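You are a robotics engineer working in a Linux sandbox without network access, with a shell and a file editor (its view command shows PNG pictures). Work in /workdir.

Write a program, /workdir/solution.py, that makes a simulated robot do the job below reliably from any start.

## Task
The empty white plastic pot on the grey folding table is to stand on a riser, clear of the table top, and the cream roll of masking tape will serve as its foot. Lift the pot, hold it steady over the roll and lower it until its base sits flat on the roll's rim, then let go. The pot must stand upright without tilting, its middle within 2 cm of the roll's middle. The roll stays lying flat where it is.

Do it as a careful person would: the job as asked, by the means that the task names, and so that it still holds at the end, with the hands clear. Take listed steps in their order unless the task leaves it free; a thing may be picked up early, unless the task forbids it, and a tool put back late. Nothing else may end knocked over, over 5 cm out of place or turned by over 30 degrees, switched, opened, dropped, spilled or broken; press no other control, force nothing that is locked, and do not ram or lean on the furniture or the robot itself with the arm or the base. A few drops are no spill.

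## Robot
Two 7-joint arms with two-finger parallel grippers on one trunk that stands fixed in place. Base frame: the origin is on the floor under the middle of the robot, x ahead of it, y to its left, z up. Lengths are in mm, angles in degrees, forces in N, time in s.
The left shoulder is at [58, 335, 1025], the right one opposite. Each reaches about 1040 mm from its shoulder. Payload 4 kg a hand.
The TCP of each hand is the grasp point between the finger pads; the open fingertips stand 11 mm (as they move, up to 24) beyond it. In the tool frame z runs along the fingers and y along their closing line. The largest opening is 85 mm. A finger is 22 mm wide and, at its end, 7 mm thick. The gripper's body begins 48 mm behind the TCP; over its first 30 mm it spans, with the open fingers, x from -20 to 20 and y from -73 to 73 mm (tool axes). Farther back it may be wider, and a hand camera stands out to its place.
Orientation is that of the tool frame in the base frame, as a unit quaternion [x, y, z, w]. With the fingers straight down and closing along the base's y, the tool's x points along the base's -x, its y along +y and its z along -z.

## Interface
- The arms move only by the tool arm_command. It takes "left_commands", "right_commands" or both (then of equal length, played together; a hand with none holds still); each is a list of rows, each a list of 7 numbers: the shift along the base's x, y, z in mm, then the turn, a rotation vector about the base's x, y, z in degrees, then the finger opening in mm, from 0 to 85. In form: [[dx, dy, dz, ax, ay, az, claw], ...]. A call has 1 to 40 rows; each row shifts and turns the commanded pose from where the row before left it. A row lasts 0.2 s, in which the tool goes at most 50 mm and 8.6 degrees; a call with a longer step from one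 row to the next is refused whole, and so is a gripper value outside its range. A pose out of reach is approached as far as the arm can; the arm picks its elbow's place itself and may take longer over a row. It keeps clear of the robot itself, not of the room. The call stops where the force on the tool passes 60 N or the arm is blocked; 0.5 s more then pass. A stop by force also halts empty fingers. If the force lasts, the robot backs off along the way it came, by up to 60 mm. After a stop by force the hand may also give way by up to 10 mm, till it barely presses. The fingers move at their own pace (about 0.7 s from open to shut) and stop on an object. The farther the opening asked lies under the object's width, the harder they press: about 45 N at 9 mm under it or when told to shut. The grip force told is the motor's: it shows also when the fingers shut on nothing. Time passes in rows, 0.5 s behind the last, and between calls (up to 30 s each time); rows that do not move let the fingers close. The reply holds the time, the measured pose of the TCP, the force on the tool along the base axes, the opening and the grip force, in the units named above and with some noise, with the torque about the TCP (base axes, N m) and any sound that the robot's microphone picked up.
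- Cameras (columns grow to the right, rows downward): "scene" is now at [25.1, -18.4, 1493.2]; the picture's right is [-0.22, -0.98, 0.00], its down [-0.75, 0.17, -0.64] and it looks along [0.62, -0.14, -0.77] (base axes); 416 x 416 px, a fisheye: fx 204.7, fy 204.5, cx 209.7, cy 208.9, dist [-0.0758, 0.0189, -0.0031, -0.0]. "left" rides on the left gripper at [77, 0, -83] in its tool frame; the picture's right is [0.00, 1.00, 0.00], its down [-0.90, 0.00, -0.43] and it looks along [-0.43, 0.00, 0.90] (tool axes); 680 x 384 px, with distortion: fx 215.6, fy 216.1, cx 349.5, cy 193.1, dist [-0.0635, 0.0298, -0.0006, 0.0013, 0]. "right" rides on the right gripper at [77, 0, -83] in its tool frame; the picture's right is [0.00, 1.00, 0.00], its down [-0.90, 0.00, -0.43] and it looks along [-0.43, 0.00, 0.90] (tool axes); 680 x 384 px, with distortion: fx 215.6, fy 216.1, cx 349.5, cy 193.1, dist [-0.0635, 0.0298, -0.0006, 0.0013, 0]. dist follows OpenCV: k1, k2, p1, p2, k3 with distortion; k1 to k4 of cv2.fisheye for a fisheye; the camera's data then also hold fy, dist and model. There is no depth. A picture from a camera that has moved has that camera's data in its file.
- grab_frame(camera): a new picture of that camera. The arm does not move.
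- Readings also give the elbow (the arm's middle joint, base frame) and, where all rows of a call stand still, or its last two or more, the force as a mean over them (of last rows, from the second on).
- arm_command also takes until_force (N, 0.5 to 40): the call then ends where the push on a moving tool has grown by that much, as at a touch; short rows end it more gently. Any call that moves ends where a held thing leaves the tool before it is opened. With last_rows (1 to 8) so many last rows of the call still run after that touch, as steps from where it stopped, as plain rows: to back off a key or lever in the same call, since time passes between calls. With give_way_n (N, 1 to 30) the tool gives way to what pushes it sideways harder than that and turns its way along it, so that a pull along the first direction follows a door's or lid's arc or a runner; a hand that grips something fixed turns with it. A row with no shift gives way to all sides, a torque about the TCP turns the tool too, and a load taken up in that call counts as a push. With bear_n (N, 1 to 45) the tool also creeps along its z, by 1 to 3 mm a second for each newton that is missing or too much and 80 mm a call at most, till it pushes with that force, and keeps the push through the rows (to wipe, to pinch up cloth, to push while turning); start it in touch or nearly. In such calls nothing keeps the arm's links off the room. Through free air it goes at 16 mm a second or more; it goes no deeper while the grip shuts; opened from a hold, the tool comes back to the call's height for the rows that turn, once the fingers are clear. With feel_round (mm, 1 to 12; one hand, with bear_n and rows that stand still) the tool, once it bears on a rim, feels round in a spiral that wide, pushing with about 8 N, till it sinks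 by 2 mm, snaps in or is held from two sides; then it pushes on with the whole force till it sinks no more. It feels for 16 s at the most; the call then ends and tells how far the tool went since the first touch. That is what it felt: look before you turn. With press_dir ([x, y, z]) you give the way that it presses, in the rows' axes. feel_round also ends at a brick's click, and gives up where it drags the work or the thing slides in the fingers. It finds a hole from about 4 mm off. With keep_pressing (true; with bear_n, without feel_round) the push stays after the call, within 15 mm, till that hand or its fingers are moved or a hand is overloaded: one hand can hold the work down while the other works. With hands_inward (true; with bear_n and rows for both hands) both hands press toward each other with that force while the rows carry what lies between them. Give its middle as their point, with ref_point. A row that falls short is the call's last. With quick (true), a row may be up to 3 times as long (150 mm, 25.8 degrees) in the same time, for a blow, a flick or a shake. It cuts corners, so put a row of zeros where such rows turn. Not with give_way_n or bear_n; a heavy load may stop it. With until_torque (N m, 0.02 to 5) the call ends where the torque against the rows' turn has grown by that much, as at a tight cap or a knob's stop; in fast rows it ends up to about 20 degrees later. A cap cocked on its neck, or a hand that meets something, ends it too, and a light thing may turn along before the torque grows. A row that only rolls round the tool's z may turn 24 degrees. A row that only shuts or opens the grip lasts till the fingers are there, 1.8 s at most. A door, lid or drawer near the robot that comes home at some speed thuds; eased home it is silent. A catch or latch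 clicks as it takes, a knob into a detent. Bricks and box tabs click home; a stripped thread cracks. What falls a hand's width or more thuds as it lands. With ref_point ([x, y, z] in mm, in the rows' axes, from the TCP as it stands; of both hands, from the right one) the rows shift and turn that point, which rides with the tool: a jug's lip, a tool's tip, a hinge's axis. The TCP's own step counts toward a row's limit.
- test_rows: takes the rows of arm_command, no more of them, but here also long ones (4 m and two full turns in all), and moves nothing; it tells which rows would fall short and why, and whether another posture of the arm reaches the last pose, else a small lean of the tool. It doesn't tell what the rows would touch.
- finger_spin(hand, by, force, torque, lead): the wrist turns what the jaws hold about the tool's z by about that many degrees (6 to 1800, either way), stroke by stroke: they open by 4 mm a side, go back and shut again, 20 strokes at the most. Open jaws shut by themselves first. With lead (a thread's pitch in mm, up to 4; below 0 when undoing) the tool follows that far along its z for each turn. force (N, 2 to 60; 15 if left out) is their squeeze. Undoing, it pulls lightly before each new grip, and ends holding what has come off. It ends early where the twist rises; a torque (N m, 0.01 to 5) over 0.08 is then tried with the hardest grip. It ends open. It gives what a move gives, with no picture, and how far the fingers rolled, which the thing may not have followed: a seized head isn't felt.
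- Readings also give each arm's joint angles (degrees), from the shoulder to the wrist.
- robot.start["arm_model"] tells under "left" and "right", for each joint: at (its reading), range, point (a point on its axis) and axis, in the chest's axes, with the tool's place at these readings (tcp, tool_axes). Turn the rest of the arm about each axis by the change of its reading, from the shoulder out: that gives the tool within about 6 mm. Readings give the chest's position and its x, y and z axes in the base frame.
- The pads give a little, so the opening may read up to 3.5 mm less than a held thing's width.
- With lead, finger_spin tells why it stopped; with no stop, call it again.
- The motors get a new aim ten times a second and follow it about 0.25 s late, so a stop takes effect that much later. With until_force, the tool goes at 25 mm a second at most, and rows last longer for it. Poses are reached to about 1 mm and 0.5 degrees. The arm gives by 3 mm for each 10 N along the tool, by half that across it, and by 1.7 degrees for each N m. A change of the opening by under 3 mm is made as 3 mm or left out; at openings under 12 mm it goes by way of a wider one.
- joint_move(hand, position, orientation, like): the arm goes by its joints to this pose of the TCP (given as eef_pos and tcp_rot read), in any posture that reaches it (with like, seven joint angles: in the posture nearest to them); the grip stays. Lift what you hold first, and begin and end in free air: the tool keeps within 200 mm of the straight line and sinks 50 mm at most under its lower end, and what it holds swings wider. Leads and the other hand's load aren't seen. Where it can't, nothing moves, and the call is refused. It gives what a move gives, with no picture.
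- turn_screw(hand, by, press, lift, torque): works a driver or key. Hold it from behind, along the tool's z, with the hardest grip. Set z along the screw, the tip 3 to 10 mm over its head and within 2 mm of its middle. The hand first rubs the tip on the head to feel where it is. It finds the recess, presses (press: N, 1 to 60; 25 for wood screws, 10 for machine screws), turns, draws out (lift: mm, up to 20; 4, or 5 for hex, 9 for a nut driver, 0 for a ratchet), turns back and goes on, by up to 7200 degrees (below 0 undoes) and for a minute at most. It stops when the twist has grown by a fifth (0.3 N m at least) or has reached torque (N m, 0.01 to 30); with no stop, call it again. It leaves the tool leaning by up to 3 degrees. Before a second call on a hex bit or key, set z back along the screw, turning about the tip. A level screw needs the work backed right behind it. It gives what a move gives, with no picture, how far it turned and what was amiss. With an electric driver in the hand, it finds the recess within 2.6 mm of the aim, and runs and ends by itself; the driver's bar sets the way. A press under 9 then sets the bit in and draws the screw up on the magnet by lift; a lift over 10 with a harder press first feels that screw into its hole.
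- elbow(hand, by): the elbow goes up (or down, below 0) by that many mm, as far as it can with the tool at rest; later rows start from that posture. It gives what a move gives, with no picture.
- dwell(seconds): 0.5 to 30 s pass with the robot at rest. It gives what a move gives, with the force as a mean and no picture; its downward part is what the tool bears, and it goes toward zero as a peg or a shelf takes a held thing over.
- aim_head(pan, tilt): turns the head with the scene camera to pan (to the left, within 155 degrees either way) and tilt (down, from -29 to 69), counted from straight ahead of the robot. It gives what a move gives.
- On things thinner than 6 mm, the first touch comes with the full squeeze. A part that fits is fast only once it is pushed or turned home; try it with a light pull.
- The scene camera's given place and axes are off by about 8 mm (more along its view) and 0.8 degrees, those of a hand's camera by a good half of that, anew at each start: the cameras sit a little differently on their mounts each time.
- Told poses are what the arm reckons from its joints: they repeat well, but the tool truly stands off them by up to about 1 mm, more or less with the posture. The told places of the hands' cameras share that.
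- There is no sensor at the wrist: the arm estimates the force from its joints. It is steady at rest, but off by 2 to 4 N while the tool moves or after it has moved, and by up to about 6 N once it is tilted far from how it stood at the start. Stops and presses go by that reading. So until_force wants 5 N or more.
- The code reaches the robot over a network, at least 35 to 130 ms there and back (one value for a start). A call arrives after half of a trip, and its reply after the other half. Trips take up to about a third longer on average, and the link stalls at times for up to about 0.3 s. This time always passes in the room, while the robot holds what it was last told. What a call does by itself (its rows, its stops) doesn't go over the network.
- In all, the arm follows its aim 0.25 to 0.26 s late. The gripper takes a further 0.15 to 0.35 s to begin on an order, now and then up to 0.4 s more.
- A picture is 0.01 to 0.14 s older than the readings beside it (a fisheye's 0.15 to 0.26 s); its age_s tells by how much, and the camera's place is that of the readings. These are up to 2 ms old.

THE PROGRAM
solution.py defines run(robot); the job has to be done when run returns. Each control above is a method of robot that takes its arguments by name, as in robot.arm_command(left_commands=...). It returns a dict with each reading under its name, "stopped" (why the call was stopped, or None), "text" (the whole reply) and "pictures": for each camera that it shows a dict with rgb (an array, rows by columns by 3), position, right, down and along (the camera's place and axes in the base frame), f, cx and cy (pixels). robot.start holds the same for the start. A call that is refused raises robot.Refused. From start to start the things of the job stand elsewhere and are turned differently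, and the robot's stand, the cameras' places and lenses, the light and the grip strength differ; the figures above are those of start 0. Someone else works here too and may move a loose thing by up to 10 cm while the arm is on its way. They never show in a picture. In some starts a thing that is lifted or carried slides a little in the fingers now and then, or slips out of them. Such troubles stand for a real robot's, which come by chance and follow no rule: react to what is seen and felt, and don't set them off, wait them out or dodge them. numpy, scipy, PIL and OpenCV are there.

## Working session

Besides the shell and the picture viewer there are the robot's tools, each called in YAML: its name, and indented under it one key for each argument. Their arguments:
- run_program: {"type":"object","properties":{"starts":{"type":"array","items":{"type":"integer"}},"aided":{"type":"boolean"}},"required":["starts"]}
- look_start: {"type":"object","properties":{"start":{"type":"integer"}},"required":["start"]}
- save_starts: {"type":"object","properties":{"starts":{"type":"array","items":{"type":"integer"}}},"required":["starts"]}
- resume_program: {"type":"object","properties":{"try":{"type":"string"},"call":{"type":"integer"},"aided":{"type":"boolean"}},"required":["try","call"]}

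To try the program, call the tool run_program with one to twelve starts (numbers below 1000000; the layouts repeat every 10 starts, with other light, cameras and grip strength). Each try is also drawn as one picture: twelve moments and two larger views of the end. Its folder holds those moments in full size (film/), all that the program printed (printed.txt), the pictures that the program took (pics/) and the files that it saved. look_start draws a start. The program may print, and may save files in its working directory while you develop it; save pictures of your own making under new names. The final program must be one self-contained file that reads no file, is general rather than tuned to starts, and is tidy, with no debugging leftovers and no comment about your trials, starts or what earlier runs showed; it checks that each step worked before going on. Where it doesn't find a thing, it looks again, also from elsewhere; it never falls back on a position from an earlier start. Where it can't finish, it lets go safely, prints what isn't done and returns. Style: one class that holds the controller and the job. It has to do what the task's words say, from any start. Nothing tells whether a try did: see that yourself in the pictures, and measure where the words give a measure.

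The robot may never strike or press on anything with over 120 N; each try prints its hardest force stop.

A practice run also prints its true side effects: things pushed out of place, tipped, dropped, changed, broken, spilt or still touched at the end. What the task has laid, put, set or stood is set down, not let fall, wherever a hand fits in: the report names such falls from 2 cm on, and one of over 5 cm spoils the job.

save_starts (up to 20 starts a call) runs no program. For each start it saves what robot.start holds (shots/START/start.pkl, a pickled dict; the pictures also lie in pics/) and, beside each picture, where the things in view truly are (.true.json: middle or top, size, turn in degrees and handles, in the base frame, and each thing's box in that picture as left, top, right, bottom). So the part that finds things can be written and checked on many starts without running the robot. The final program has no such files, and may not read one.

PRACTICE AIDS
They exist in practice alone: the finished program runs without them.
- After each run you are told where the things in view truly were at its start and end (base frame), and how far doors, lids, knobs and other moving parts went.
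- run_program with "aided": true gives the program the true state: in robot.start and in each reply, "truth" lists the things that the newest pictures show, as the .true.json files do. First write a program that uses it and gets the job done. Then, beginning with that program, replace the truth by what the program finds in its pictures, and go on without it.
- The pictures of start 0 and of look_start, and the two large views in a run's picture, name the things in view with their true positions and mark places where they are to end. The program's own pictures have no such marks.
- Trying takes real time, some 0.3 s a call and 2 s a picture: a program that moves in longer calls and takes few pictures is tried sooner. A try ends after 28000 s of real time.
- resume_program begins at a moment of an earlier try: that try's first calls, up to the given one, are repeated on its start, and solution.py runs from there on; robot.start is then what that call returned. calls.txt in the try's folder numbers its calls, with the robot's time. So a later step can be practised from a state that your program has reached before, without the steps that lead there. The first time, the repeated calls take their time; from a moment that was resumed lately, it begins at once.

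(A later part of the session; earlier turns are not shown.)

```bash
cd /workdir && cat solution.py
```

```text
"""Stand the white pot on the roll of masking tape.

Both things are found by matching their outlines to the edges in the pictures.
The pot is wider than the jaws, so one hand pinches its wall at the rim. That
hand's camera measures the held pot and the roll under it in the same picture,
so the error of the camera's mount drops out of their alignment.

Lengths are in mm, angles in degrees unless said otherwise. The pose of a thing
is the middle of its underside (its foot) and the unit vector along its axis.
"""
import itertools

import cv2
import numpy as np
from scipy.spatial.transform import Rotation

UP = np.array([0.0, 0.0, 1.0])
TOOL_X, TOOL_Y, TOOL_Z = np.eye(3)
FINGERS_DOWN = Rotation.from_quat([0, 1, 0, 0])
HAND_CAMERA = np.array([77.0, 0.0, -83.0])
CLEAR_SIGHT = np.array([-0.2, 0.0, 0.98])  # a hand camera's ray well clear of the fingers
OTHER = {"left": "right", "right": "left"}

# Hollow bodies of revolution: height, outer radii at foot and top, radius of the mouth.
POT = dict(name="pot", height=110.0, foot=49.0, top=57.7, mouth=56.0)
ROLL = dict(name="roll", height=48.0, foot=57.0, top=57.0, mouth=40.0)
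TAPER = (POT["top"] - POT["foot"]) / POT["height"]

WORK_MIDDLE, WORK_RADIUS = np.array([600.0, 0.0, 0.0]), 620
TABLE_HEIGHTS = np.arange(560, 940, 15)
MAY_MOVE = 150  # how far round its last place a thing is looked for first
# The cameras as they stand, then: hands ahead of and outward from the shoulders, and all aimed aside.
VIEWPOINTS = (None, (330, 90, 0), (440, -90, 0), (440, 0, 250), (440, 0, -250))

OPENING = 44  # of the jaws astride the pot's wall
WALL_WIDTHS = (1.0, 15.0)  # what the jaws read with the wall between them
GRIP_DEPTH = 22  # of the TCP under the rim
HOVER, NEAR = 110, 62  # the two looks before the grip, back from it along the fingers
CARRY_GAP = 30  # between the carried pot and the roll's top
BESIDE = 150  # how far from the roll the pot is stood, to be taken anew
AIM, ACCEPT = 3, 10  # offset of the pot from the roll: aimed for, and accepted at the end
ATTEMPTS = 8


# ------------------------------------------------------------------ geometry

def unit(v):
    return v / (np.linalg.norm(v, axis=-1, keepdims=True) + 1e-12)


def dot(a, b):
    return (a * b).sum(-1)


def apart(a, b):
    """Horizontal distance."""
    return np.linalg.norm((a - b)[..., :2], axis=-1)


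def tilt(axis):
    return np.degrees(np.arccos(np.clip(axis[2], -1, 1)))


def turn(axis, degrees):
    return Rotation.from_rotvec(unit(axis) * np.radians(degrees))


def swing(a, b):
    """The smallest rotation that takes direction a to direction b."""
    return turn(np.cross(a, b), np.degrees(np.arccos(np.clip(unit(a) @ unit(b), -1, 1))))


def grid(middle, radius, step, rises=(0,)):
    """Points of a horizontal disc round the middle, at each rise above it."""
    ticks = np.arange(-(radius // step), radius // step + 1) * step
    offsets = np.stack(np.meshgrid(ticks, ticks, rises), -1).reshape(-1, 3)
    return middle + offsets[np.hypot(offsets[:, 0], offsets[:, 1]) <= radius]


def mouth(foot, axis):
    """Middle of the pot's rim."""
    return foot + POT["height"] * axis


def lowest_point(foot, axis):
    """Height of the pot's lowest point."""
    lean = np.hypot(axis[0], axis[1])
    return foot[2] + min(-POT["foot"] * lean, POT["height"] * axis[2] - POT["top"] * lean)


# -------------------------------------------------------------------- vision

def project(view, points):
    """Pixels of points in the base frame; points out of the lens's field land far outside."""
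    d = points - view["position"]
    x, y, z = d @ view["right"], d @ view["down"], d @ view["along"]
    k = view["dist"]
    if view["model"] == "fisheye":
        r = np.hypot(x, y) + 1e-9
        t = np.arctan2(r, z)
        q = t * t
        s = t * (1 + q * (k[0] + q * (k[1] + q * (k[2] + q * k[3])))) / r
        a, b, ahead = x * s, y * s, z > 0.3 * r
    else:
        ahead = z > 0.4 * np.hypot(x, y)
        x, y = (np.where(ahead, c, 0) / np.maximum(z, 1e-6) for c in (x, y))
        q = x * x + y * y
        s = 1 + q * (k[0] + q * (k[1] + q * k[4]))
        a = x * s + 2 * k[2] * x * y + k[3] * (q + 2 * x * x)
        b = y * s + 2 * k[3] * x * y + k[2] * (q + 2 * y * y)
    pixels = np.stack([view["cx"] + view["f"] * a, view["cy"] + view["fy"] * b], -1)
    return np.where(ahead[..., None], pixels, -1e3)


def sample(image, pixels):
    """Image values at an (m, n, 2) array of pixels."""
    return cv2.remap(image, pixels.astype(np.float32), None, cv2.INTER_LINEAR,
                     borderMode=cv2.BORDER_REPLICATE)


def make_view(picture):
    """A picture freed of brightness and colour cast, with a map for each thing in which it is bright."""
    rgb = cv2.GaussianBlur(np.asarray(picture["rgb"], np.float32), (0, 0), 0.8)
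    grey = rgb.mean(2)
    lit = rgb[(grey > 30) & (grey < 235)]
    if len(lit):
        rgb = rgb / np.median(lit / lit.mean(1, keepdims=True), 0) / np.median(lit.mean(1))
    grey = rgb.mean(2)
    red, green, blue = rgb.transpose(2, 0, 1)
    yellow = np.maximum(np.minimum(red, green) - blue - np.abs(red - green), -0.03)
    maps = dict(grey=grey, cream=yellow / (grey + 0.15), pot=1.6 * np.log(grey + 0.8),
                roll=3 * yellow / (grey + 1) + 0.3 * np.minimum(grey, 0.8))
    return dict(picture, **{name: m.astype(np.float32) for name, m in maps.items()})


def outline(shape, feet, axes, eye, n):
    """The edges of a thing at each of several poses, as seen from the eye, n points to a circle.

    Returns points, tangents, directions from the bright side of the edge to
    the dark one, and which points the thing does not hide itself.
    """
    feet, axes = feet[:, None], axes[:, None]
    rise = dot(eye - feet, axes)
    level = eye - feet - rise[..., None] * axes
    front = unit(level)
    side = np.cross(axes, front)
    slope = (shape["top"] - shape["foot"]) / shape["height"]
    horizon = np.arccos(np.clip((shape["foot"] + slope * rise) / (dot(level, front) + 1e-9), -1, 1))

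    def radial(angle):
        return np.cos(angle)[..., None] * front + np.sin(angle)[..., None] * side

    angles = ((np.arange(n) + 0.5) / n * 2 - 1)[None] * np.pi
    out = radial(angles)
    around = np.cross(axes, out)
    facing = np.abs(angles) < horizon
    from_above = np.broadcast_to(rise > shape["height"], facing.shape)
    top = feet + shape["height"] * axes
    parts = [(feet + shape["foot"] * out, around, out - axes, facing ^ (rise < 0))]
    if shape is POT:
        inner = (facing & from_above)[..., None]
        parts.append((top + np.where(inner, shape["mouth"], shape["top"]) * out, around,
                      axes + np.where(inner, -out, out), facing | from_above))
    else:
        parts.append((top + shape["top"] * out, around, out, ~facing))
        parts.append((top + shape["mouth"] * out, around, -out, from_above))
    steps = max(1, round(n * shape["height"] / 550))
    heights = ((np.arange(steps) + 0.5) / steps * shape["height"])[None, :, None]
    for sign in (-1, 1):
        out = radial(sign * horizon)
        line = feet + heights * axes + (shape["foot"] + slope * heights) * out
        parts.append((line, np.broadcast_to(axes + slope * out, line.shape),
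                      np.broadcast_to(out, line.shape), np.broadcast_to(horizon > 0.3, line.shape[:2])))
    return [np.concatenate(part, 1) for part in zip(*parts)]


def drawn_outline(view, shape, feet, axes, n):
    """The outline in a picture: points, their pixels, normals toward the dark side, and which show."""
    points, tangents, outward, shows = outline(shape, feet, axes, view["position"], n)
    pixels = project(view, points)
    normals = unit(project(view, points + tangents) - pixels)[..., ::-1] * [1, -1]
    normals *= np.sign(dot(normals, project(view, points + outward) - pixels))[..., None]
    size = view["grey"].shape[::-1]
    shows = shows & ((pixels > 2) & (pixels < np.subtract(size, 3))).all(-1)
    if "cover" in view:
        shows &= sample(view["cover"], pixels) < 0.5
    return points, pixels, normals, shows


def behind_pot(view, foot, axis):
    """The view without the part that the pot takes up."""
    pixels = project(view, outline(POT, foot[None], axis[None], view["position"], 36)[0][0])
    pixels = pixels[pixels[:, 0] > -999]
    cover = np.zeros(view["grey"].shape, np.float32)
    if len(pixels):
        cv2.fillConvexPoly(cover, cv2.convexHull(pixels.round().astype(np.int32)), 1.0)
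    return dict(view, cover=cv2.dilate(cover, np.ones((5, 5))))


def scan(view, shape, feet, axes, step):
    """How well the picture's edges run along the outline (up to 1), for many poses a step apart."""
    distance = np.median(np.linalg.norm(feet - view["position"], axis=1))
    blur = np.clip(0.45 * step * view["f"] / distance, 0.5, 4)
    smooth = cv2.GaussianBlur(view[shape["name"]], (0, 0), blur)
    slopes = (np.dstack(np.gradient(smooth)[::-1]) * np.hypot(blur, 1.2)).astype(np.float32)
    n, fewest = (48, 18) if "cover" in view else (24, 24)
    scores = []
    for i in range(0, len(feet), 3000):
        _, pixels, normals, shows = drawn_outline(view, shape, feet[i:i + 3000], axes[i:i + 3000], n)
        slope = sample(slopes, pixels)
        fall, power = -dot(slope, normals), dot(slope, slope)
        match = (np.maximum(fall, 0) ** 2 - 0.5 * (power - fall ** 2)) / (power + 0.04 ** 2)
        scores.append((match * shows).sum(1) / np.maximum(shows.sum(1), fewest))
    return np.concatenate(scores)


def fit(view, shape, foot, axis, reach, give):
    """Pull a pose onto the edges within reach of its outline.

    give tells how far it may be off: sideways, in height and in tilt.
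    Returns foot, axis and the share of the outline that lies on an edge.
    """
    image = view[shape["name"]]
    start, turned = foot, np.zeros(3)
    stiffness = np.array([give[0], give[0], give[1], *[np.radians(give[2])] * 3]) ** -2.0
    scale = view["f"] / np.linalg.norm(foot + shape["height"] * axis - view["position"])
    for span in np.geomspace(np.clip(reach * scale, 2.5, 20), 2.0, 8):
        points, pixels, normals, shows = (a[0] for a in drawn_outline(view, shape, foot[None], axis[None], 72))
        if shows.sum() < 15:
            return foot, axis, 0.0
        points, pixels, normals = points[shows], pixels[shows], normals[shows]
        offsets = np.arange(-span - 1, span + 1.01, 0.25)
        lines = pixels[:, None] + offsets[:, None] * normals[:, None]
        along = normals[:, None, ::-1] * [1, -1]
        profiles = sum(sample(image, lines + s * along) for s in (-1.5, 0, 1.5)) / 3
        falls, offsets = profiles[:, :-8] - profiles[:, 8:], offsets[4:-4]
        best = np.argmax(falls * np.exp(-0.5 * (offsets / span) ** 2), 1)
        strength, miss = falls[np.arange(len(best)), best], offsets[best]
        weight = np.clip(strength / 0.1, 0, 1) / (1 + (2 * miss / span) ** 2)
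        motions = [*np.eye(3), *(np.cross(e, points - foot) for e in np.eye(3))]
        jacobian = np.array([dot(project(view, points + 1e-3 * m) - pixels, normals) * 1e3 for m in motions])
        change = np.linalg.solve((jacobian * weight) @ jacobian.T + np.diag(stiffness),
                                 (jacobian * weight) @ miss - stiffness * np.r_[foot - start, turned])
        foot, turned = foot + change[:3], turned + change[3:]
        axis = Rotation.from_rotvec(change[3:]).apply(axis)
    behind_finger = sample(view["grey"], lines).max(1) < 0.3
    on_edge = (strength > 0.04) & (np.abs(miss) < 1.3)
    return foot, axis, on_edge.sum() / max((on_edge | ~behind_finger).sum(), 0.6 * len(miss), 24)


def peaks(view, shape, feet, axes, step, count=3):
    """The best few distinct poses of a scan, each as foot, axis and score."""
    axes = np.broadcast_to(axes, feet.shape)
    scores = scan(view, shape, feet, axes, step)
    tops = feet + shape["height"] * axes
    for _ in range(count):
        i = scores.argmax()
        if scores[i] > 0:
            yield feet[i], axes[i], scores[i]
        same = np.maximum(np.linalg.norm(feet - feet[i], axis=1), np.linalg.norm(tops - tops[i], axis=1))
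        scores = np.where(same < 2.5 * step, 0, scores)


def locate(view, shape, feet, axes, step, give, least):
    """The pose, near one of those given, whose outline lies best on edges; None under the least share."""
    fits = [(fit(view, shape, foot, axis, step, give), score)
            for foot, axis, score in peaks(view, shape, feet, axes, step, 6)]
    fits = [(share + score, (foot, axis)) for (foot, axis, share), score in fits if share >= least]
    return max(fits, key=lambda f: f[0])[1] if fits else None


def roll_anywhere(views):
    """The roll's foot, at any height that a table may have; None if no view shows it."""
    places = grid(WORK_MIDDLE, WORK_RADIUS, 8, TABLE_HEIGHTS)
    angles = np.arange(6) * np.pi / 3
    ring = (ROLL["top"] + ROLL["mouth"]) / 2 * np.c_[np.cos(angles), np.sin(angles), 0 * angles]
    found = []
    for view in views:
        feet, misses = places, np.zeros(len(places))
        for point in ring + ROLL["height"] * UP:
            pixels = project(view, feet + point).round().astype(int)
            columns, rows = np.clip(pixels, 0, np.subtract(view["cream"].shape[::-1], 1)).T
            misses += (view["cream"][rows, columns] < 0.12) | (pixels != np.c_[columns, rows]).any(1)
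            feet, misses = feet[misses <= 1], misses[misses <= 1]
        for foot, _, score in peaks(view, ROLL, feet, UP, 8, 1) if len(feet) else ():
            foot, _, share = fit(view, ROLL, foot, UP, 8, (20, 20, 0.01))
            if score > 0.6 and share > 0.8:
                found.append((score, foot))
    if not found:
        return None
    best = max(found, key=lambda f: f[0])[1]
    return np.mean([foot for _, foot in found if np.linalg.norm(foot - best) < 70], 0)


def roll_near(view, roll, pot, radius=MAY_MOVE):
    """The roll's foot near an earlier one, from what the pot leaves in sight of it; or None."""
    pose = locate(behind_pot(view, *pot), ROLL, grid(roll, radius, 5), UP, 5, (10, 0.1, 0.01), 0.8)
    return None if pose is None else pose[0]


def standing_poses(middle, radius, step, roll):
    """Poses of the pot upright round a place: on the table, or on the roll."""
    feet = grid(np.r_[middle[:2], roll[2]], radius, step)
    feet = feet[(apart(feet, roll) > 80) | (apart(feet, roll) < 60)]
    feet[apart(feet, roll) < 60, 2] += ROLL["height"]
    return feet, UP


def fallen_poses(middle, radius, step, roll):
    """Poses of the pot round a place: on its side, or propped up on something."""
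    places = grid(np.r_[middle[:2], roll[2]], radius, step)
    places = places[apart(places, roll) > 90]
    feet, axes = [], []
    for lean, heading in itertools.product((20, 35, 60, 85.5), range(0, 360, 15)):
        axis = (turn(UP, heading) * turn(TOOL_Y, lean)).apply(UP)
        feet.append(places - POT["height"] / 2 * axis * [1, 1, 0] - lowest_point(0 * UP, axis) * UP)
        axes.append(np.broadcast_to(axis, places.shape))
< truncated lines 318-462 >
...ation.apply(HAND_CAMERA), rotation)

    def survey(self):
        """Find roll and pot with all cameras, from one set of viewpoints after another."""
        for viewpoint in self.viewpoints:
            if viewpoint:
                ahead, outward, aside = viewpoint
                target = WORK_MIDDLE + TABLE_HEIGHTS.mean() * UP if self.roll is None else self.roll
                target = target + [0, aside, 0]
                self.face(target)
                for hand in OTHER:
                    self.watch(hand, target, ahead, outward)
            views = [self.look(camera) for camera in ("scene", *OTHER)]
            if self.roll is None:
                self.roll = roll_anywhere(views)
            if self.roll is not None and self.spot_pot(views):
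                self.face(self.roll)
                return
        raise RuntimeError(f"the {'roll' if self.roll is None else 'pot'} is not in sight")

    def spot_pot(self, views):
        """Look for the pot: standing anywhere, and once it has been handled also fallen nearby."""
        if not self.tried:
            feet, axes = standing_poses(WORK_MIDDLE, WORK_RADIUS, 8, self.roll)
            found = [pot_among(views, feet[feet[:, 2] == self.roll[2]], axes, 8)]
        else:
            found = [pot_among(views, *standing_poses(self.pot[0], 2 * MAY_MOVE, 8, self.roll), 8),
                     pot_among(views, *fallen_poses(self.pot[0], 2 * MAY_MOVE, 12, self.roll), 12)]
        found = [f for f in found if f]
        if found:
            self.pot = max(found, key=lambda f: f[0])[1]
            if not self.tried:
                self.first_place = self.pot[0]
        return bool(found)

    def see_resting_pot(self):
        """Measure the pot from close by; return how far it is from where it was thought to be, or None."""
        pose = pot_near(self.look(self.hand), *self.pot, MAY_MOVE)
        if pose is None:
            return None
        shift = np.linalg.norm(mouth(*pose) - mouth(*self.pot))
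        axis = UP if tilt(pose[1]) < 6 else pose[1]
        self.pot = mouth(*pose) - POT["height"] * axis, axis
        above_table = lowest_point(*self.pot) - self.roll[2]
        self.roll[2] += above_table - ROLL["height"] * (above_table > ROLL["height"] * 0.6)
        return shift

    def see_held_pot(self):
        """Measure how the pot sits in the fingers; return the view."""
        if not self.holding():
            raise RuntimeError("the pot is not in the fingers")
        view = self.look(self.hand)
        position, rotation = self.pose(self.hand)
        pose = pot_in_hand(view, *self.held_pose(), position, rotation)
        if pose is None:
            raise RuntimeError("the held pot cannot be made out")
        self.pot = pose
        self.hold = self.in_tool(position, rotation)
        return view

    # ---- planning

    def in_tool(self, position, rotation):
        """The pot's pose in the frame of a tool at this pose."""
        return rotation.inv().apply(self.pot[0] - position), rotation.inv().apply(self.pot[1])

    def held_pose(self):
        """The held pot's pose in the base frame."""
        position, rotation = self.pose(self.hand)
        return position + rotation.apply(self.hold[0]), rotation.apply(self.hold[1])

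    def over_roll(self):
        """Where the pot's foot is held before it is lowered."""
        return self.roll + (ROLL["height"] + CARRY_GAP) * UP

    def lifted(self, position, rotation):
        """The tool straight above a grip, high enough to carry the pot upright."""
        foot, axis = self.pot
        height = self.over_roll()[2] + (position - foot) @ axis + 15 * np.hypot(axis[0], axis[1])
        return np.r_[position[:2], max(height, position[2] + CARRY_GAP)], rotation

    def placings(self, hand, hold, rotation, foot):
        """Tool poses that hold the pot upright with its foot there, each with its cost, easiest first."""
        upright = swing(rotation.apply(hold[1]), UP) * rotation
        poses = []
        for degrees in range(-160, 161, 20):
            turned = turn(UP, degrees) * upright
            pose = foot - turned.apply(hold[0]), turned
            slack = self.slack(hand, *pose)
            poses.append((abs(degrees) / 2 + max(0, 40 - slack) + 1000 * (slack < 0), pose))
        return sorted(poses, key=lambda p: p[0])

    def grips(self, hand):
        """Pinches of the pot's wall at the rim, each with its cost, easiest first.

        The jaws close square to the tapered wall, so the pot hangs as it stood.
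        The fingers lean within the wall only for reach, or to enter a fallen pot.
        """
        foot, axis = self.pot
        first = swing(UP, axis).apply(TOOL_X)
        present = self.pose(hand)[1]
        grips = []
        for degrees, side, lean in itertools.product(range(0, 360, 10), (1, -1), (0, 15, 30, 40, 50, 60)):
            out = turn(axis, degrees).apply(first)
            into, closing = -unit(axis + TAPER * out), side * unit(out - TAPER * axis)
            square = Rotation.from_matrix(np.c_[np.cross(closing, into), closing, into])
            rotation = square * turn(TOOL_Y, lean)
            depth = GRIP_DEPTH * np.cos(np.radians(lean)) - 7 * np.sin(np.radians(lean))
            position = mouth(foot, axis) + (POT["top"] + POT["mouth"]) / 2 * out + depth * into
            fingers = rotation.apply(TOOL_Z)
            if fingers[2] > -0.55 or position[2] < self.roll[2] + 45:
                continue
            slack = self.slack(hand, position - HOVER * fingers, rotation)
            if slack > 0:
                travel = np.degrees((rotation * present.inv()).magnitude())
                repeats = sum(out @ earlier > 0.8 for earlier in self.tried)
                cost = 2 * lean + tilt(-fingers) + travel / 4 + max(0, 60 - slack) + 15 * repeats
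                grips.append((cost, (position, rotation)))
        grips = sorted(grips, key=lambda g: g[0])[:40]
        costs = [cost + self.placings(hand, self.in_tool(*grip), grip[1], self.over_roll())[0][0]
                 for cost, grip in grips]
        return sorted(zip(costs, (grip for _, grip in grips)), key=lambda g: g[0])

    def choose_grip(self):
        """Pick the hand and the grip with which the whole job is in reach; send the other hand aside."""
        options = {hand: self.grips(hand) for hand in OTHER}
        hands = sorted((hand for hand in OTHER if options[hand]),
                       key=lambda hand: options[hand][0][0] - 60 * (hand == self.hand))
        for hand in hands:
            if hand != self.hand:
                self.watch(OTHER[hand], self.roll)
                self.hand = hand
            for _, grip in options[hand]:
                lifted = self.lifted(*grip)
                righted = lifted[0], swing(self.pot[1], UP) * grip[1]
                placed = self.placings(hand, self.in_tool(*grip), grip[1], self.over_roll())[0][1]
                path = self.backed(grip, HOVER), grip, lifted, righted, placed
                if self.reaches(hand, *path):
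                    return grip
                if self.reaches(hand, self.unwound(hand), *path) and self.move(hand, *self.unwound(hand)):
                    return grip
        raise RuntimeError("no hand can take the pot to the roll")

    @staticmethod
    def backed(pose, distance):
        """A tool pose drawn back along the fingers."""
        return pose[0] - distance * pose[1].apply(TOOL_Z), pose[1]

    # ---- steps

    def take_pot(self):
        """Come down on the pot's wall, following the pot if it is moved; pinch it and lift."""
        grip, planned_at = self.choose_grip(), self.pot[0]
        distance = HOVER
        for _ in range(12):
            self.opening[self.hand] = OPENING
            if not self.move(self.hand, *self.backed(grip, distance)):
                raise RuntimeError("the hand did not get to the pot")
            before, axis_before = self.pot
            shift = self.see_resting_pot()
            if shift is None:
                if distance == HOVER:
                    self.viewpoints.append(self.viewpoints.pop(0))
                    raise RuntimeError("the pot is not where it was seen")
                distance = HOVER
                continue
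            tipped = swing(axis_before, self.pot[1])
            grip = self.pot[0] + tipped.apply(grip[0] - before), tipped * grip[1]
            if shift < 5 and distance == NEAR:
                break
            if apart(self.pot[0], planned_at) > 40:
                self.move(self.hand, *self.backed(self.pose(self.hand), HOVER - distance))
                grip, planned_at = self.choose_grip(), self.pot[0]
            distance = NEAR if shift < 25 else HOVER
        else:
            raise RuntimeError("the pot does not stay in one place")

        self.tried.append(unit(grip[0] - mouth(*self.pot)))
        if not self.move(self.hand, *grip, step=5, until_force=8):
            if np.linalg.norm(self.pose(self.hand)[0] - grip[0]) > 12:
                raise RuntimeError("the fingers met something on their way round the wall")
            self.move(self.hand, *self.backed(self.pose(self.hand), 6))
        self.hold = self.in_tool(*self.pose(self.hand))
        self.set_jaws(0.0)
        if not self.holding():
            raise RuntimeError("the fingers missed the wall")
        self.carry(*self.lifted(*self.pose(self.hand)))

    def carry(self, position, rotation):
        """Move the tool with the pot, and feel that it is still held."""
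        arrived = self.move(self.hand, position, rotation, step=16)
        self.pot = self.held_pose()
        if not self.holding():
            raise RuntimeError("the pot has slipped out of the fingers")
        if not arrived:
            raise RuntimeError("the hand was stopped while it carried the pot")

    def carry_to(self, foot):
        """Carry the pot upright to where its foot is there; first raise it if it hangs too low."""
        position, rotation = self.pose(self.hand)
        axis = self.held_pose()[1]
        if tilt(axis) > 10:
            self.carry(position, swing(axis, UP) * rotation)
        position, rotation = self.pose(self.hand)
        too_low = foot[2] - lowest_point(*self.held_pose())
        if too_low > 6:
            self.carry(position + too_low * UP, rotation)
        for _, pose in self.placings(self.hand, self.hold, rotation, foot)[:8]:
            if self.reaches(self.hand, pose):
                return self.carry(*pose)
        raise RuntimeError("this grip does not reach the place")

    def bring_over_roll(self):
        """Hold the pot upright over the roll, and correct it till one picture shows both in line."""
        for _ in range(8):
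            view = self.see_held_pot()
            roll = roll_near(view, self.roll, self.pot)
            goal = None
            if roll is not None:
                self.roll[:2] = roll[:2]
                if apart(self.pot[0], roll) < AIM and tilt(self.pot[1]) < 2:
                    return
            elif apart(self.pot[0], self.roll) < 40:
                goal = self.search_roll()
            self.carry_to(self.over_roll() if goal is None else goal)
        raise RuntimeError("the pot could not be lined up with the roll")

    def search_roll(self):
        """Look for the roll from elsewhere; if that shows no new place, return one that uncovers the old."""
        for camera in (OTHER[self.hand], "scene"):
            roll = roll_near(self.look(camera), self.roll, self.pot, 2 * MAY_MOVE)
            if roll is not None and apart(roll, self.roll) > 25:
                self.roll[:2] = roll[:2]
                return None
        toward_camera = unit(self.pose(self.hand)[1].apply(TOOL_X) * [1, 1, 0])
        return self.over_roll() - 80 * toward_camera + 20 * UP

    def lower_to(self, surface):
        """Lower the pot gently toward a height, till it touches."""
        position, rotation = self.pose(self.hand)
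        gap = lowest_point(*self.held_pose()) - surface
        self.move(self.hand, position - (gap + 10) * UP, rotation, step=3, until_force=5)
        self.pot = self.held_pose()

    def place_pot(self):
        """Lower the pot onto the roll, and keep hold till it is seen to sit flat in the middle of the rim."""
        if tilt(-self.hold[1]) > 25:
            raise RuntimeError("this slanted grip hides the roll, so the pot has to be taken anew")
        for _ in range(5):
            self.bring_over_roll()
            rim = self.roll[2] + ROLL["height"]
            self.lower_to(rim)
            roll = roll_near(self.see_held_pot(), self.roll, self.pot)
            seated = lowest_point(*self.pot) < rim + 5 and tilt(self.pot[1]) < 4
            if seated and roll is not None and apart(self.pot[0], roll) < ACCEPT:
                return
        raise RuntimeError("the pot did not come to rest flat in the roll's middle")

    def let_go(self):
        """Open the jaws and draw the fingers out along the wall."""
        self.set_jaws(OPENING)
        self.hold = None
        if self.readings[f"{self.hand}_width"] < OPENING / 2:
            self.set_jaws(OPENING)
        self.move(self.hand, *self.backed(self.pose(self.hand), HOVER), step=15)

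    def check_result(self):
        """From clear above, see that the pot stands flat on the roll and in its middle; then withdraw."""
        position, rotation = self.pose(self.hand)
        toward_camera = unit(rotation.apply(TOOL_X) * [1, 1, 0])
        for camera, aside in ((self.hand, 30), (self.hand, 70), (OTHER[self.hand], 70)):
            self.move(self.hand, position + aside * toward_camera + 20 * UP, rotation)
            view = self.look(camera)
            pot = pot_near(view, self.pot[0], UP, 40)
            roll = None if pot is None else roll_near(view, pot[0] - ROLL["height"] * UP, pot, 50)
            if roll is None:
                continue
            offset, lean, rise = apart(pot[0], roll), tilt(pot[1]), pot[0][2] - self.roll[2]
            if offset < ACCEPT and lean < 4 and abs(rise - ROLL["height"]) < 15:
                self.watch(self.hand, self.roll)
                print(f"Done: the pot stands on the roll, {offset:.1f} mm off its middle.")
                return
        raise RuntimeError("the pot is not seen to stand flat in the roll's middle")

    def free_hand(self):
        """After a setback: stand a held pot beside the roll, toward its first place, and clear the hand."""
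        if self.hand is None:
            return
        if self.holding():
            try:
                self.carry_to(self.over_roll() + BESIDE * unit((self.first_place - self.roll) * [1, 1, 0]))
            except (RuntimeError, self.robot.Refused) as trouble:
                print(f"Setback: {trouble}.")
        if self.holding():
            self.lower_to(self.roll[2])
        if self.hold is not None or self.pose(self.hand)[0][2] < mouth(*self.pot)[2] + 40:
            self.let_go()


def run(robot):
    PotOnRoll(robot).run()
```

```bash
cd /workdir && sed -n 316,465p solution.py; ls runs/015_start403 runs/015_start403/pics runs/015_start403/film
```

```text
        feet.append(places - POT["height"] / 2 * axis * [1, 1, 0] - lowest_point(0 * UP, axis) * UP)
        axes.append(np.broadcast_to(axis, places.shape))
    return np.concatenate(feet), np.concatenate(axes)


def pot_among(views, feet, axes, step):
    """The pose, of those given, that the views agree on best, as score and pose; or None."""
    def agreement(pose):
        around = grid(pose[0], 28, 4)
        return [max(peaks(view, POT, around, pose[1], 8, 1), key=lambda p: p[2], default=(*pose, 0.0))
                for view in views]

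    candidates = [agreement(peak[:2]) for view in views for peak in peaks(view, POT, feet, axes, step)]
    sightings = max(candidates, key=lambda c: sum(score for _, _, score in c), default=[])
    total = sum(score for _, _, score in sightings)
    for view, (foot, axis, score) in sorted(zip(views, sightings), key=lambda s: -s[1][2] * s[0]["grey"].size):
        foot, axis, share = fit(view, POT, foot, axis, 8, (20, 1, 0.01 if tilt(axis) < 1 else 5))
        if total > 1 and score > 0.3 and share > 0.65:
            return total, (foot, axis)
    return None


def pot_near(view, foot, axis, radius, step=5):
    """The resting pot's pose near an earlier one, from close by; or None."""
    return locate(view, POT, grid(foot, radius, step, range(-20, 21, 10)), axis, step, (15, 15, 5), 0.75)


def pot_in_hand(view, foot, axis, position, rotation):
    """The held pot's pose, which may have slid or swung in the fingers since; or None."""
    feet, axes = [], []
    for degrees in range(-20, 21, 4):
        swung = turn(rotation.apply(TOOL_Y), degrees)
        feet.append(grid(position + swung.apply(foot - position), 12, 4, np.arange(-44, 13, 4)))
        axes.append(np.broadcast_to(swung.apply(axis), feet[-1].shape))
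    return locate(view, POT, np.concatenate(feet), np.concatenate(axes), 4, (10, 10, 5), 0.55)


# ----------------------------------------------------------------------- job

class PotOnRoll:
    """Controller and job. A step that fails raises RuntimeError, and the job starts over from a new look."""

    def __init__(self, robot):
        self.robot = robot
        self.readings = dict(robot.start)
        self.opening = {hand: 85.0 for hand in OTHER}
        self.hand = None  # the one that handles the pot
        self.roll = None  # its foot, which also gives the table's height
        self.pot = None  # foot and axis, where last seen
        self.hold = None  # foot and axis in the tool frame, while the pot is held
        self.first_place = None  # where the pot was first seen
        self.tried = []  # the sides at which the pot has been taken
        self.viewpoints = list(VIEWPOINTS)

    def run(self):
        for _ in range(ATTEMPTS):
            try:
                self.survey()
                self.take_pot()
                self.place_pot()
                self.let_go()
                self.check_result()
                return
            except (RuntimeError, self.robot.Refused) as trouble:
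                print(f"Setback: {trouble}.")
                self.free_hand()
        print("Not done: the pot could not be stood on the roll, or not be seen to stand there.")

    # ---- arms

    def call(self, control, **arguments):
        reply = getattr(self.robot, control)(**arguments)
        self.readings.update(reply)
        return reply

    def pose(self, hand):
        return np.array(self.readings[f"{hand}_eef_pos"]), Rotation.from_quat(self.readings[f"{hand}_tcp_rot"])

    def shoulder(self, hand):
        point = self.robot.start["arm_model"][hand]["point"][1]
        return np.array(self.readings["chest position"]) + point @ np.array(self.readings["chest axes"])

    def slack(self, hand, position, rotation):
        """How much farther the arm could stretch at this pose of its tool."""
        model = self.robot.start["arm_model"][hand]
        shoulder, elbow, wrist = np.array(model["point"])[[1, 3, 5]]
        reach = np.linalg.norm(elbow - shoulder) + np.linalg.norm(wrist - elbow)
        wrist_there = position - np.linalg.norm(model["tcp"] - wrist) * rotation.apply(TOOL_Z)
        return reach - np.linalg.norm(wrist_there - self.shoulder(hand))

    def unwound(self, hand):
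        """The tool's pose with the wrist's last joint turned to the middle of its range."""
        model = self.robot.start["arm_model"][hand]
        axis = np.array(model["tool_axes"]) @ model["axis"][-1]
        degrees = np.mean(model["range"][-1]) - self.readings[f"{hand}_joint angles"][-1]
        position, rotation = self.pose(hand)
        return position, rotation * turn(axis, degrees)

    @staticmethod
    def between(start, end):
        """Shift and turn from one tool pose to another."""
        return np.r_[end[0] - start[0], (end[1] * start[1].inv()).as_rotvec(degrees=True)]

    def reaches(self, hand, *path):
        """Whether the tool can go straight from pose to pose along the path."""
        rows = [[*self.between(a, b).tolist(), self.opening[hand]] for a, b in zip([self.pose(hand), *path], path)]
        try:
            return "every row is in reach" in self.robot.test_rows(**{f"{hand}_commands": rows})["text"]
        except self.robot.Refused:
            return False

    def move(self, hand, position, rotation, step=30, **options):
        """Go straight toward a pose by at most step a row; tell whether the tool got there."""
        change = self.between(self.pose(hand), (position, rotation))
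        count = np.ceil(max(np.linalg.norm(change[:3]) / step, np.linalg.norm(change[3:]) / min(step / 4, 8), 1))
        rows = [[*(change / count).tolist(), self.opening[hand]]] * int(count)
        for i in range(0, len(rows), 40):
            if self.call("arm_command", **{f"{hand}_commands": rows[i:i + 40]}, **options)["stopped"]:
                break
        miss = self.between(self.pose(hand), (position, rotation))
        return np.linalg.norm(miss[:3]) < 5 and np.linalg.norm(miss[3:]) < 3

    def set_jaws(self, opening):
        self.opening[self.hand] = opening
        self.call("arm_command", **{f"{self.hand}_commands": [[0, 0, 0, 0, 0, 0, opening]]})

    def holding(self):
        return self.hold is not None and WALL_WIDTHS[0] < self.readings[f"{self.hand}_width"] < WALL_WIDTHS[1]

    # ---- looking

    def look(self, camera):
        return make_view(self.robot.grab_frame(camera=camera)["pictures"][camera])

    def face(self, target):
        """Turn the head toward a point."""
        way = target - self.robot.start["pictures"]["scene"]["position"]
        pan, down = np.degrees([np.arctan2(way[1], way[0]), np.arctan2(-way[2], np.hypot(way[0], way[1]))])
        self.call("aim_head", pan=float(pan), tilt=float(np.clip(down, 0, 68)))

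    def watch(self, hand, target, ahead=330, outward=90):
        """Take a hand to a post before its own shoulder, out of the other's way, its camera on the target."""
        shoulder = self.shoulder(hand)
        eye = shoulder + [ahead, outward * np.sign(shoulder[1]), 70]
        rotation = swing(FINGERS_DOWN.apply(CLEAR_SIGHT), target - eye) * FINGERS_DOWN
        self.opening[hand] = 85.0
        self.move(hand, eye - rotation.apply(HAND_CAMERA), rotation)

    def survey(self):
        """Find roll and pot with all cameras, from one set of viewpoints after another."""
runs/015_start403:
calls.txt
film
film.png
pics
printed.txt
solution.py

runs/015_start403/film:
00_0s.png
01_0s.png
02_7s.png
03_15s.png
04_20s.png
05_23s.png
06_33s.png
07_39s.png
08_46s.png
09_51s.png
10_59s.png
11_59s.png

runs/015_start403/pics:
000_left.json
000_left.png
000_right.json
000_right.png
000_scene.json
000_scene.png
001_scene.json
001_scene.png
002_left.json
002_left.png
003_right.json
003_right.png
009_left.json
009_left.png
011_left.json
011_left.png
019_scene.json
019_scene.png
020_left.json
020_left.png
021_right.json
021_right.png
026_left.json
026_left.png
028_left.json
028_left.png
033_left.json
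033_left.png
037_left.json
037_left.png
039_left.json
039_left.png
044_left.json
044_left.png
```

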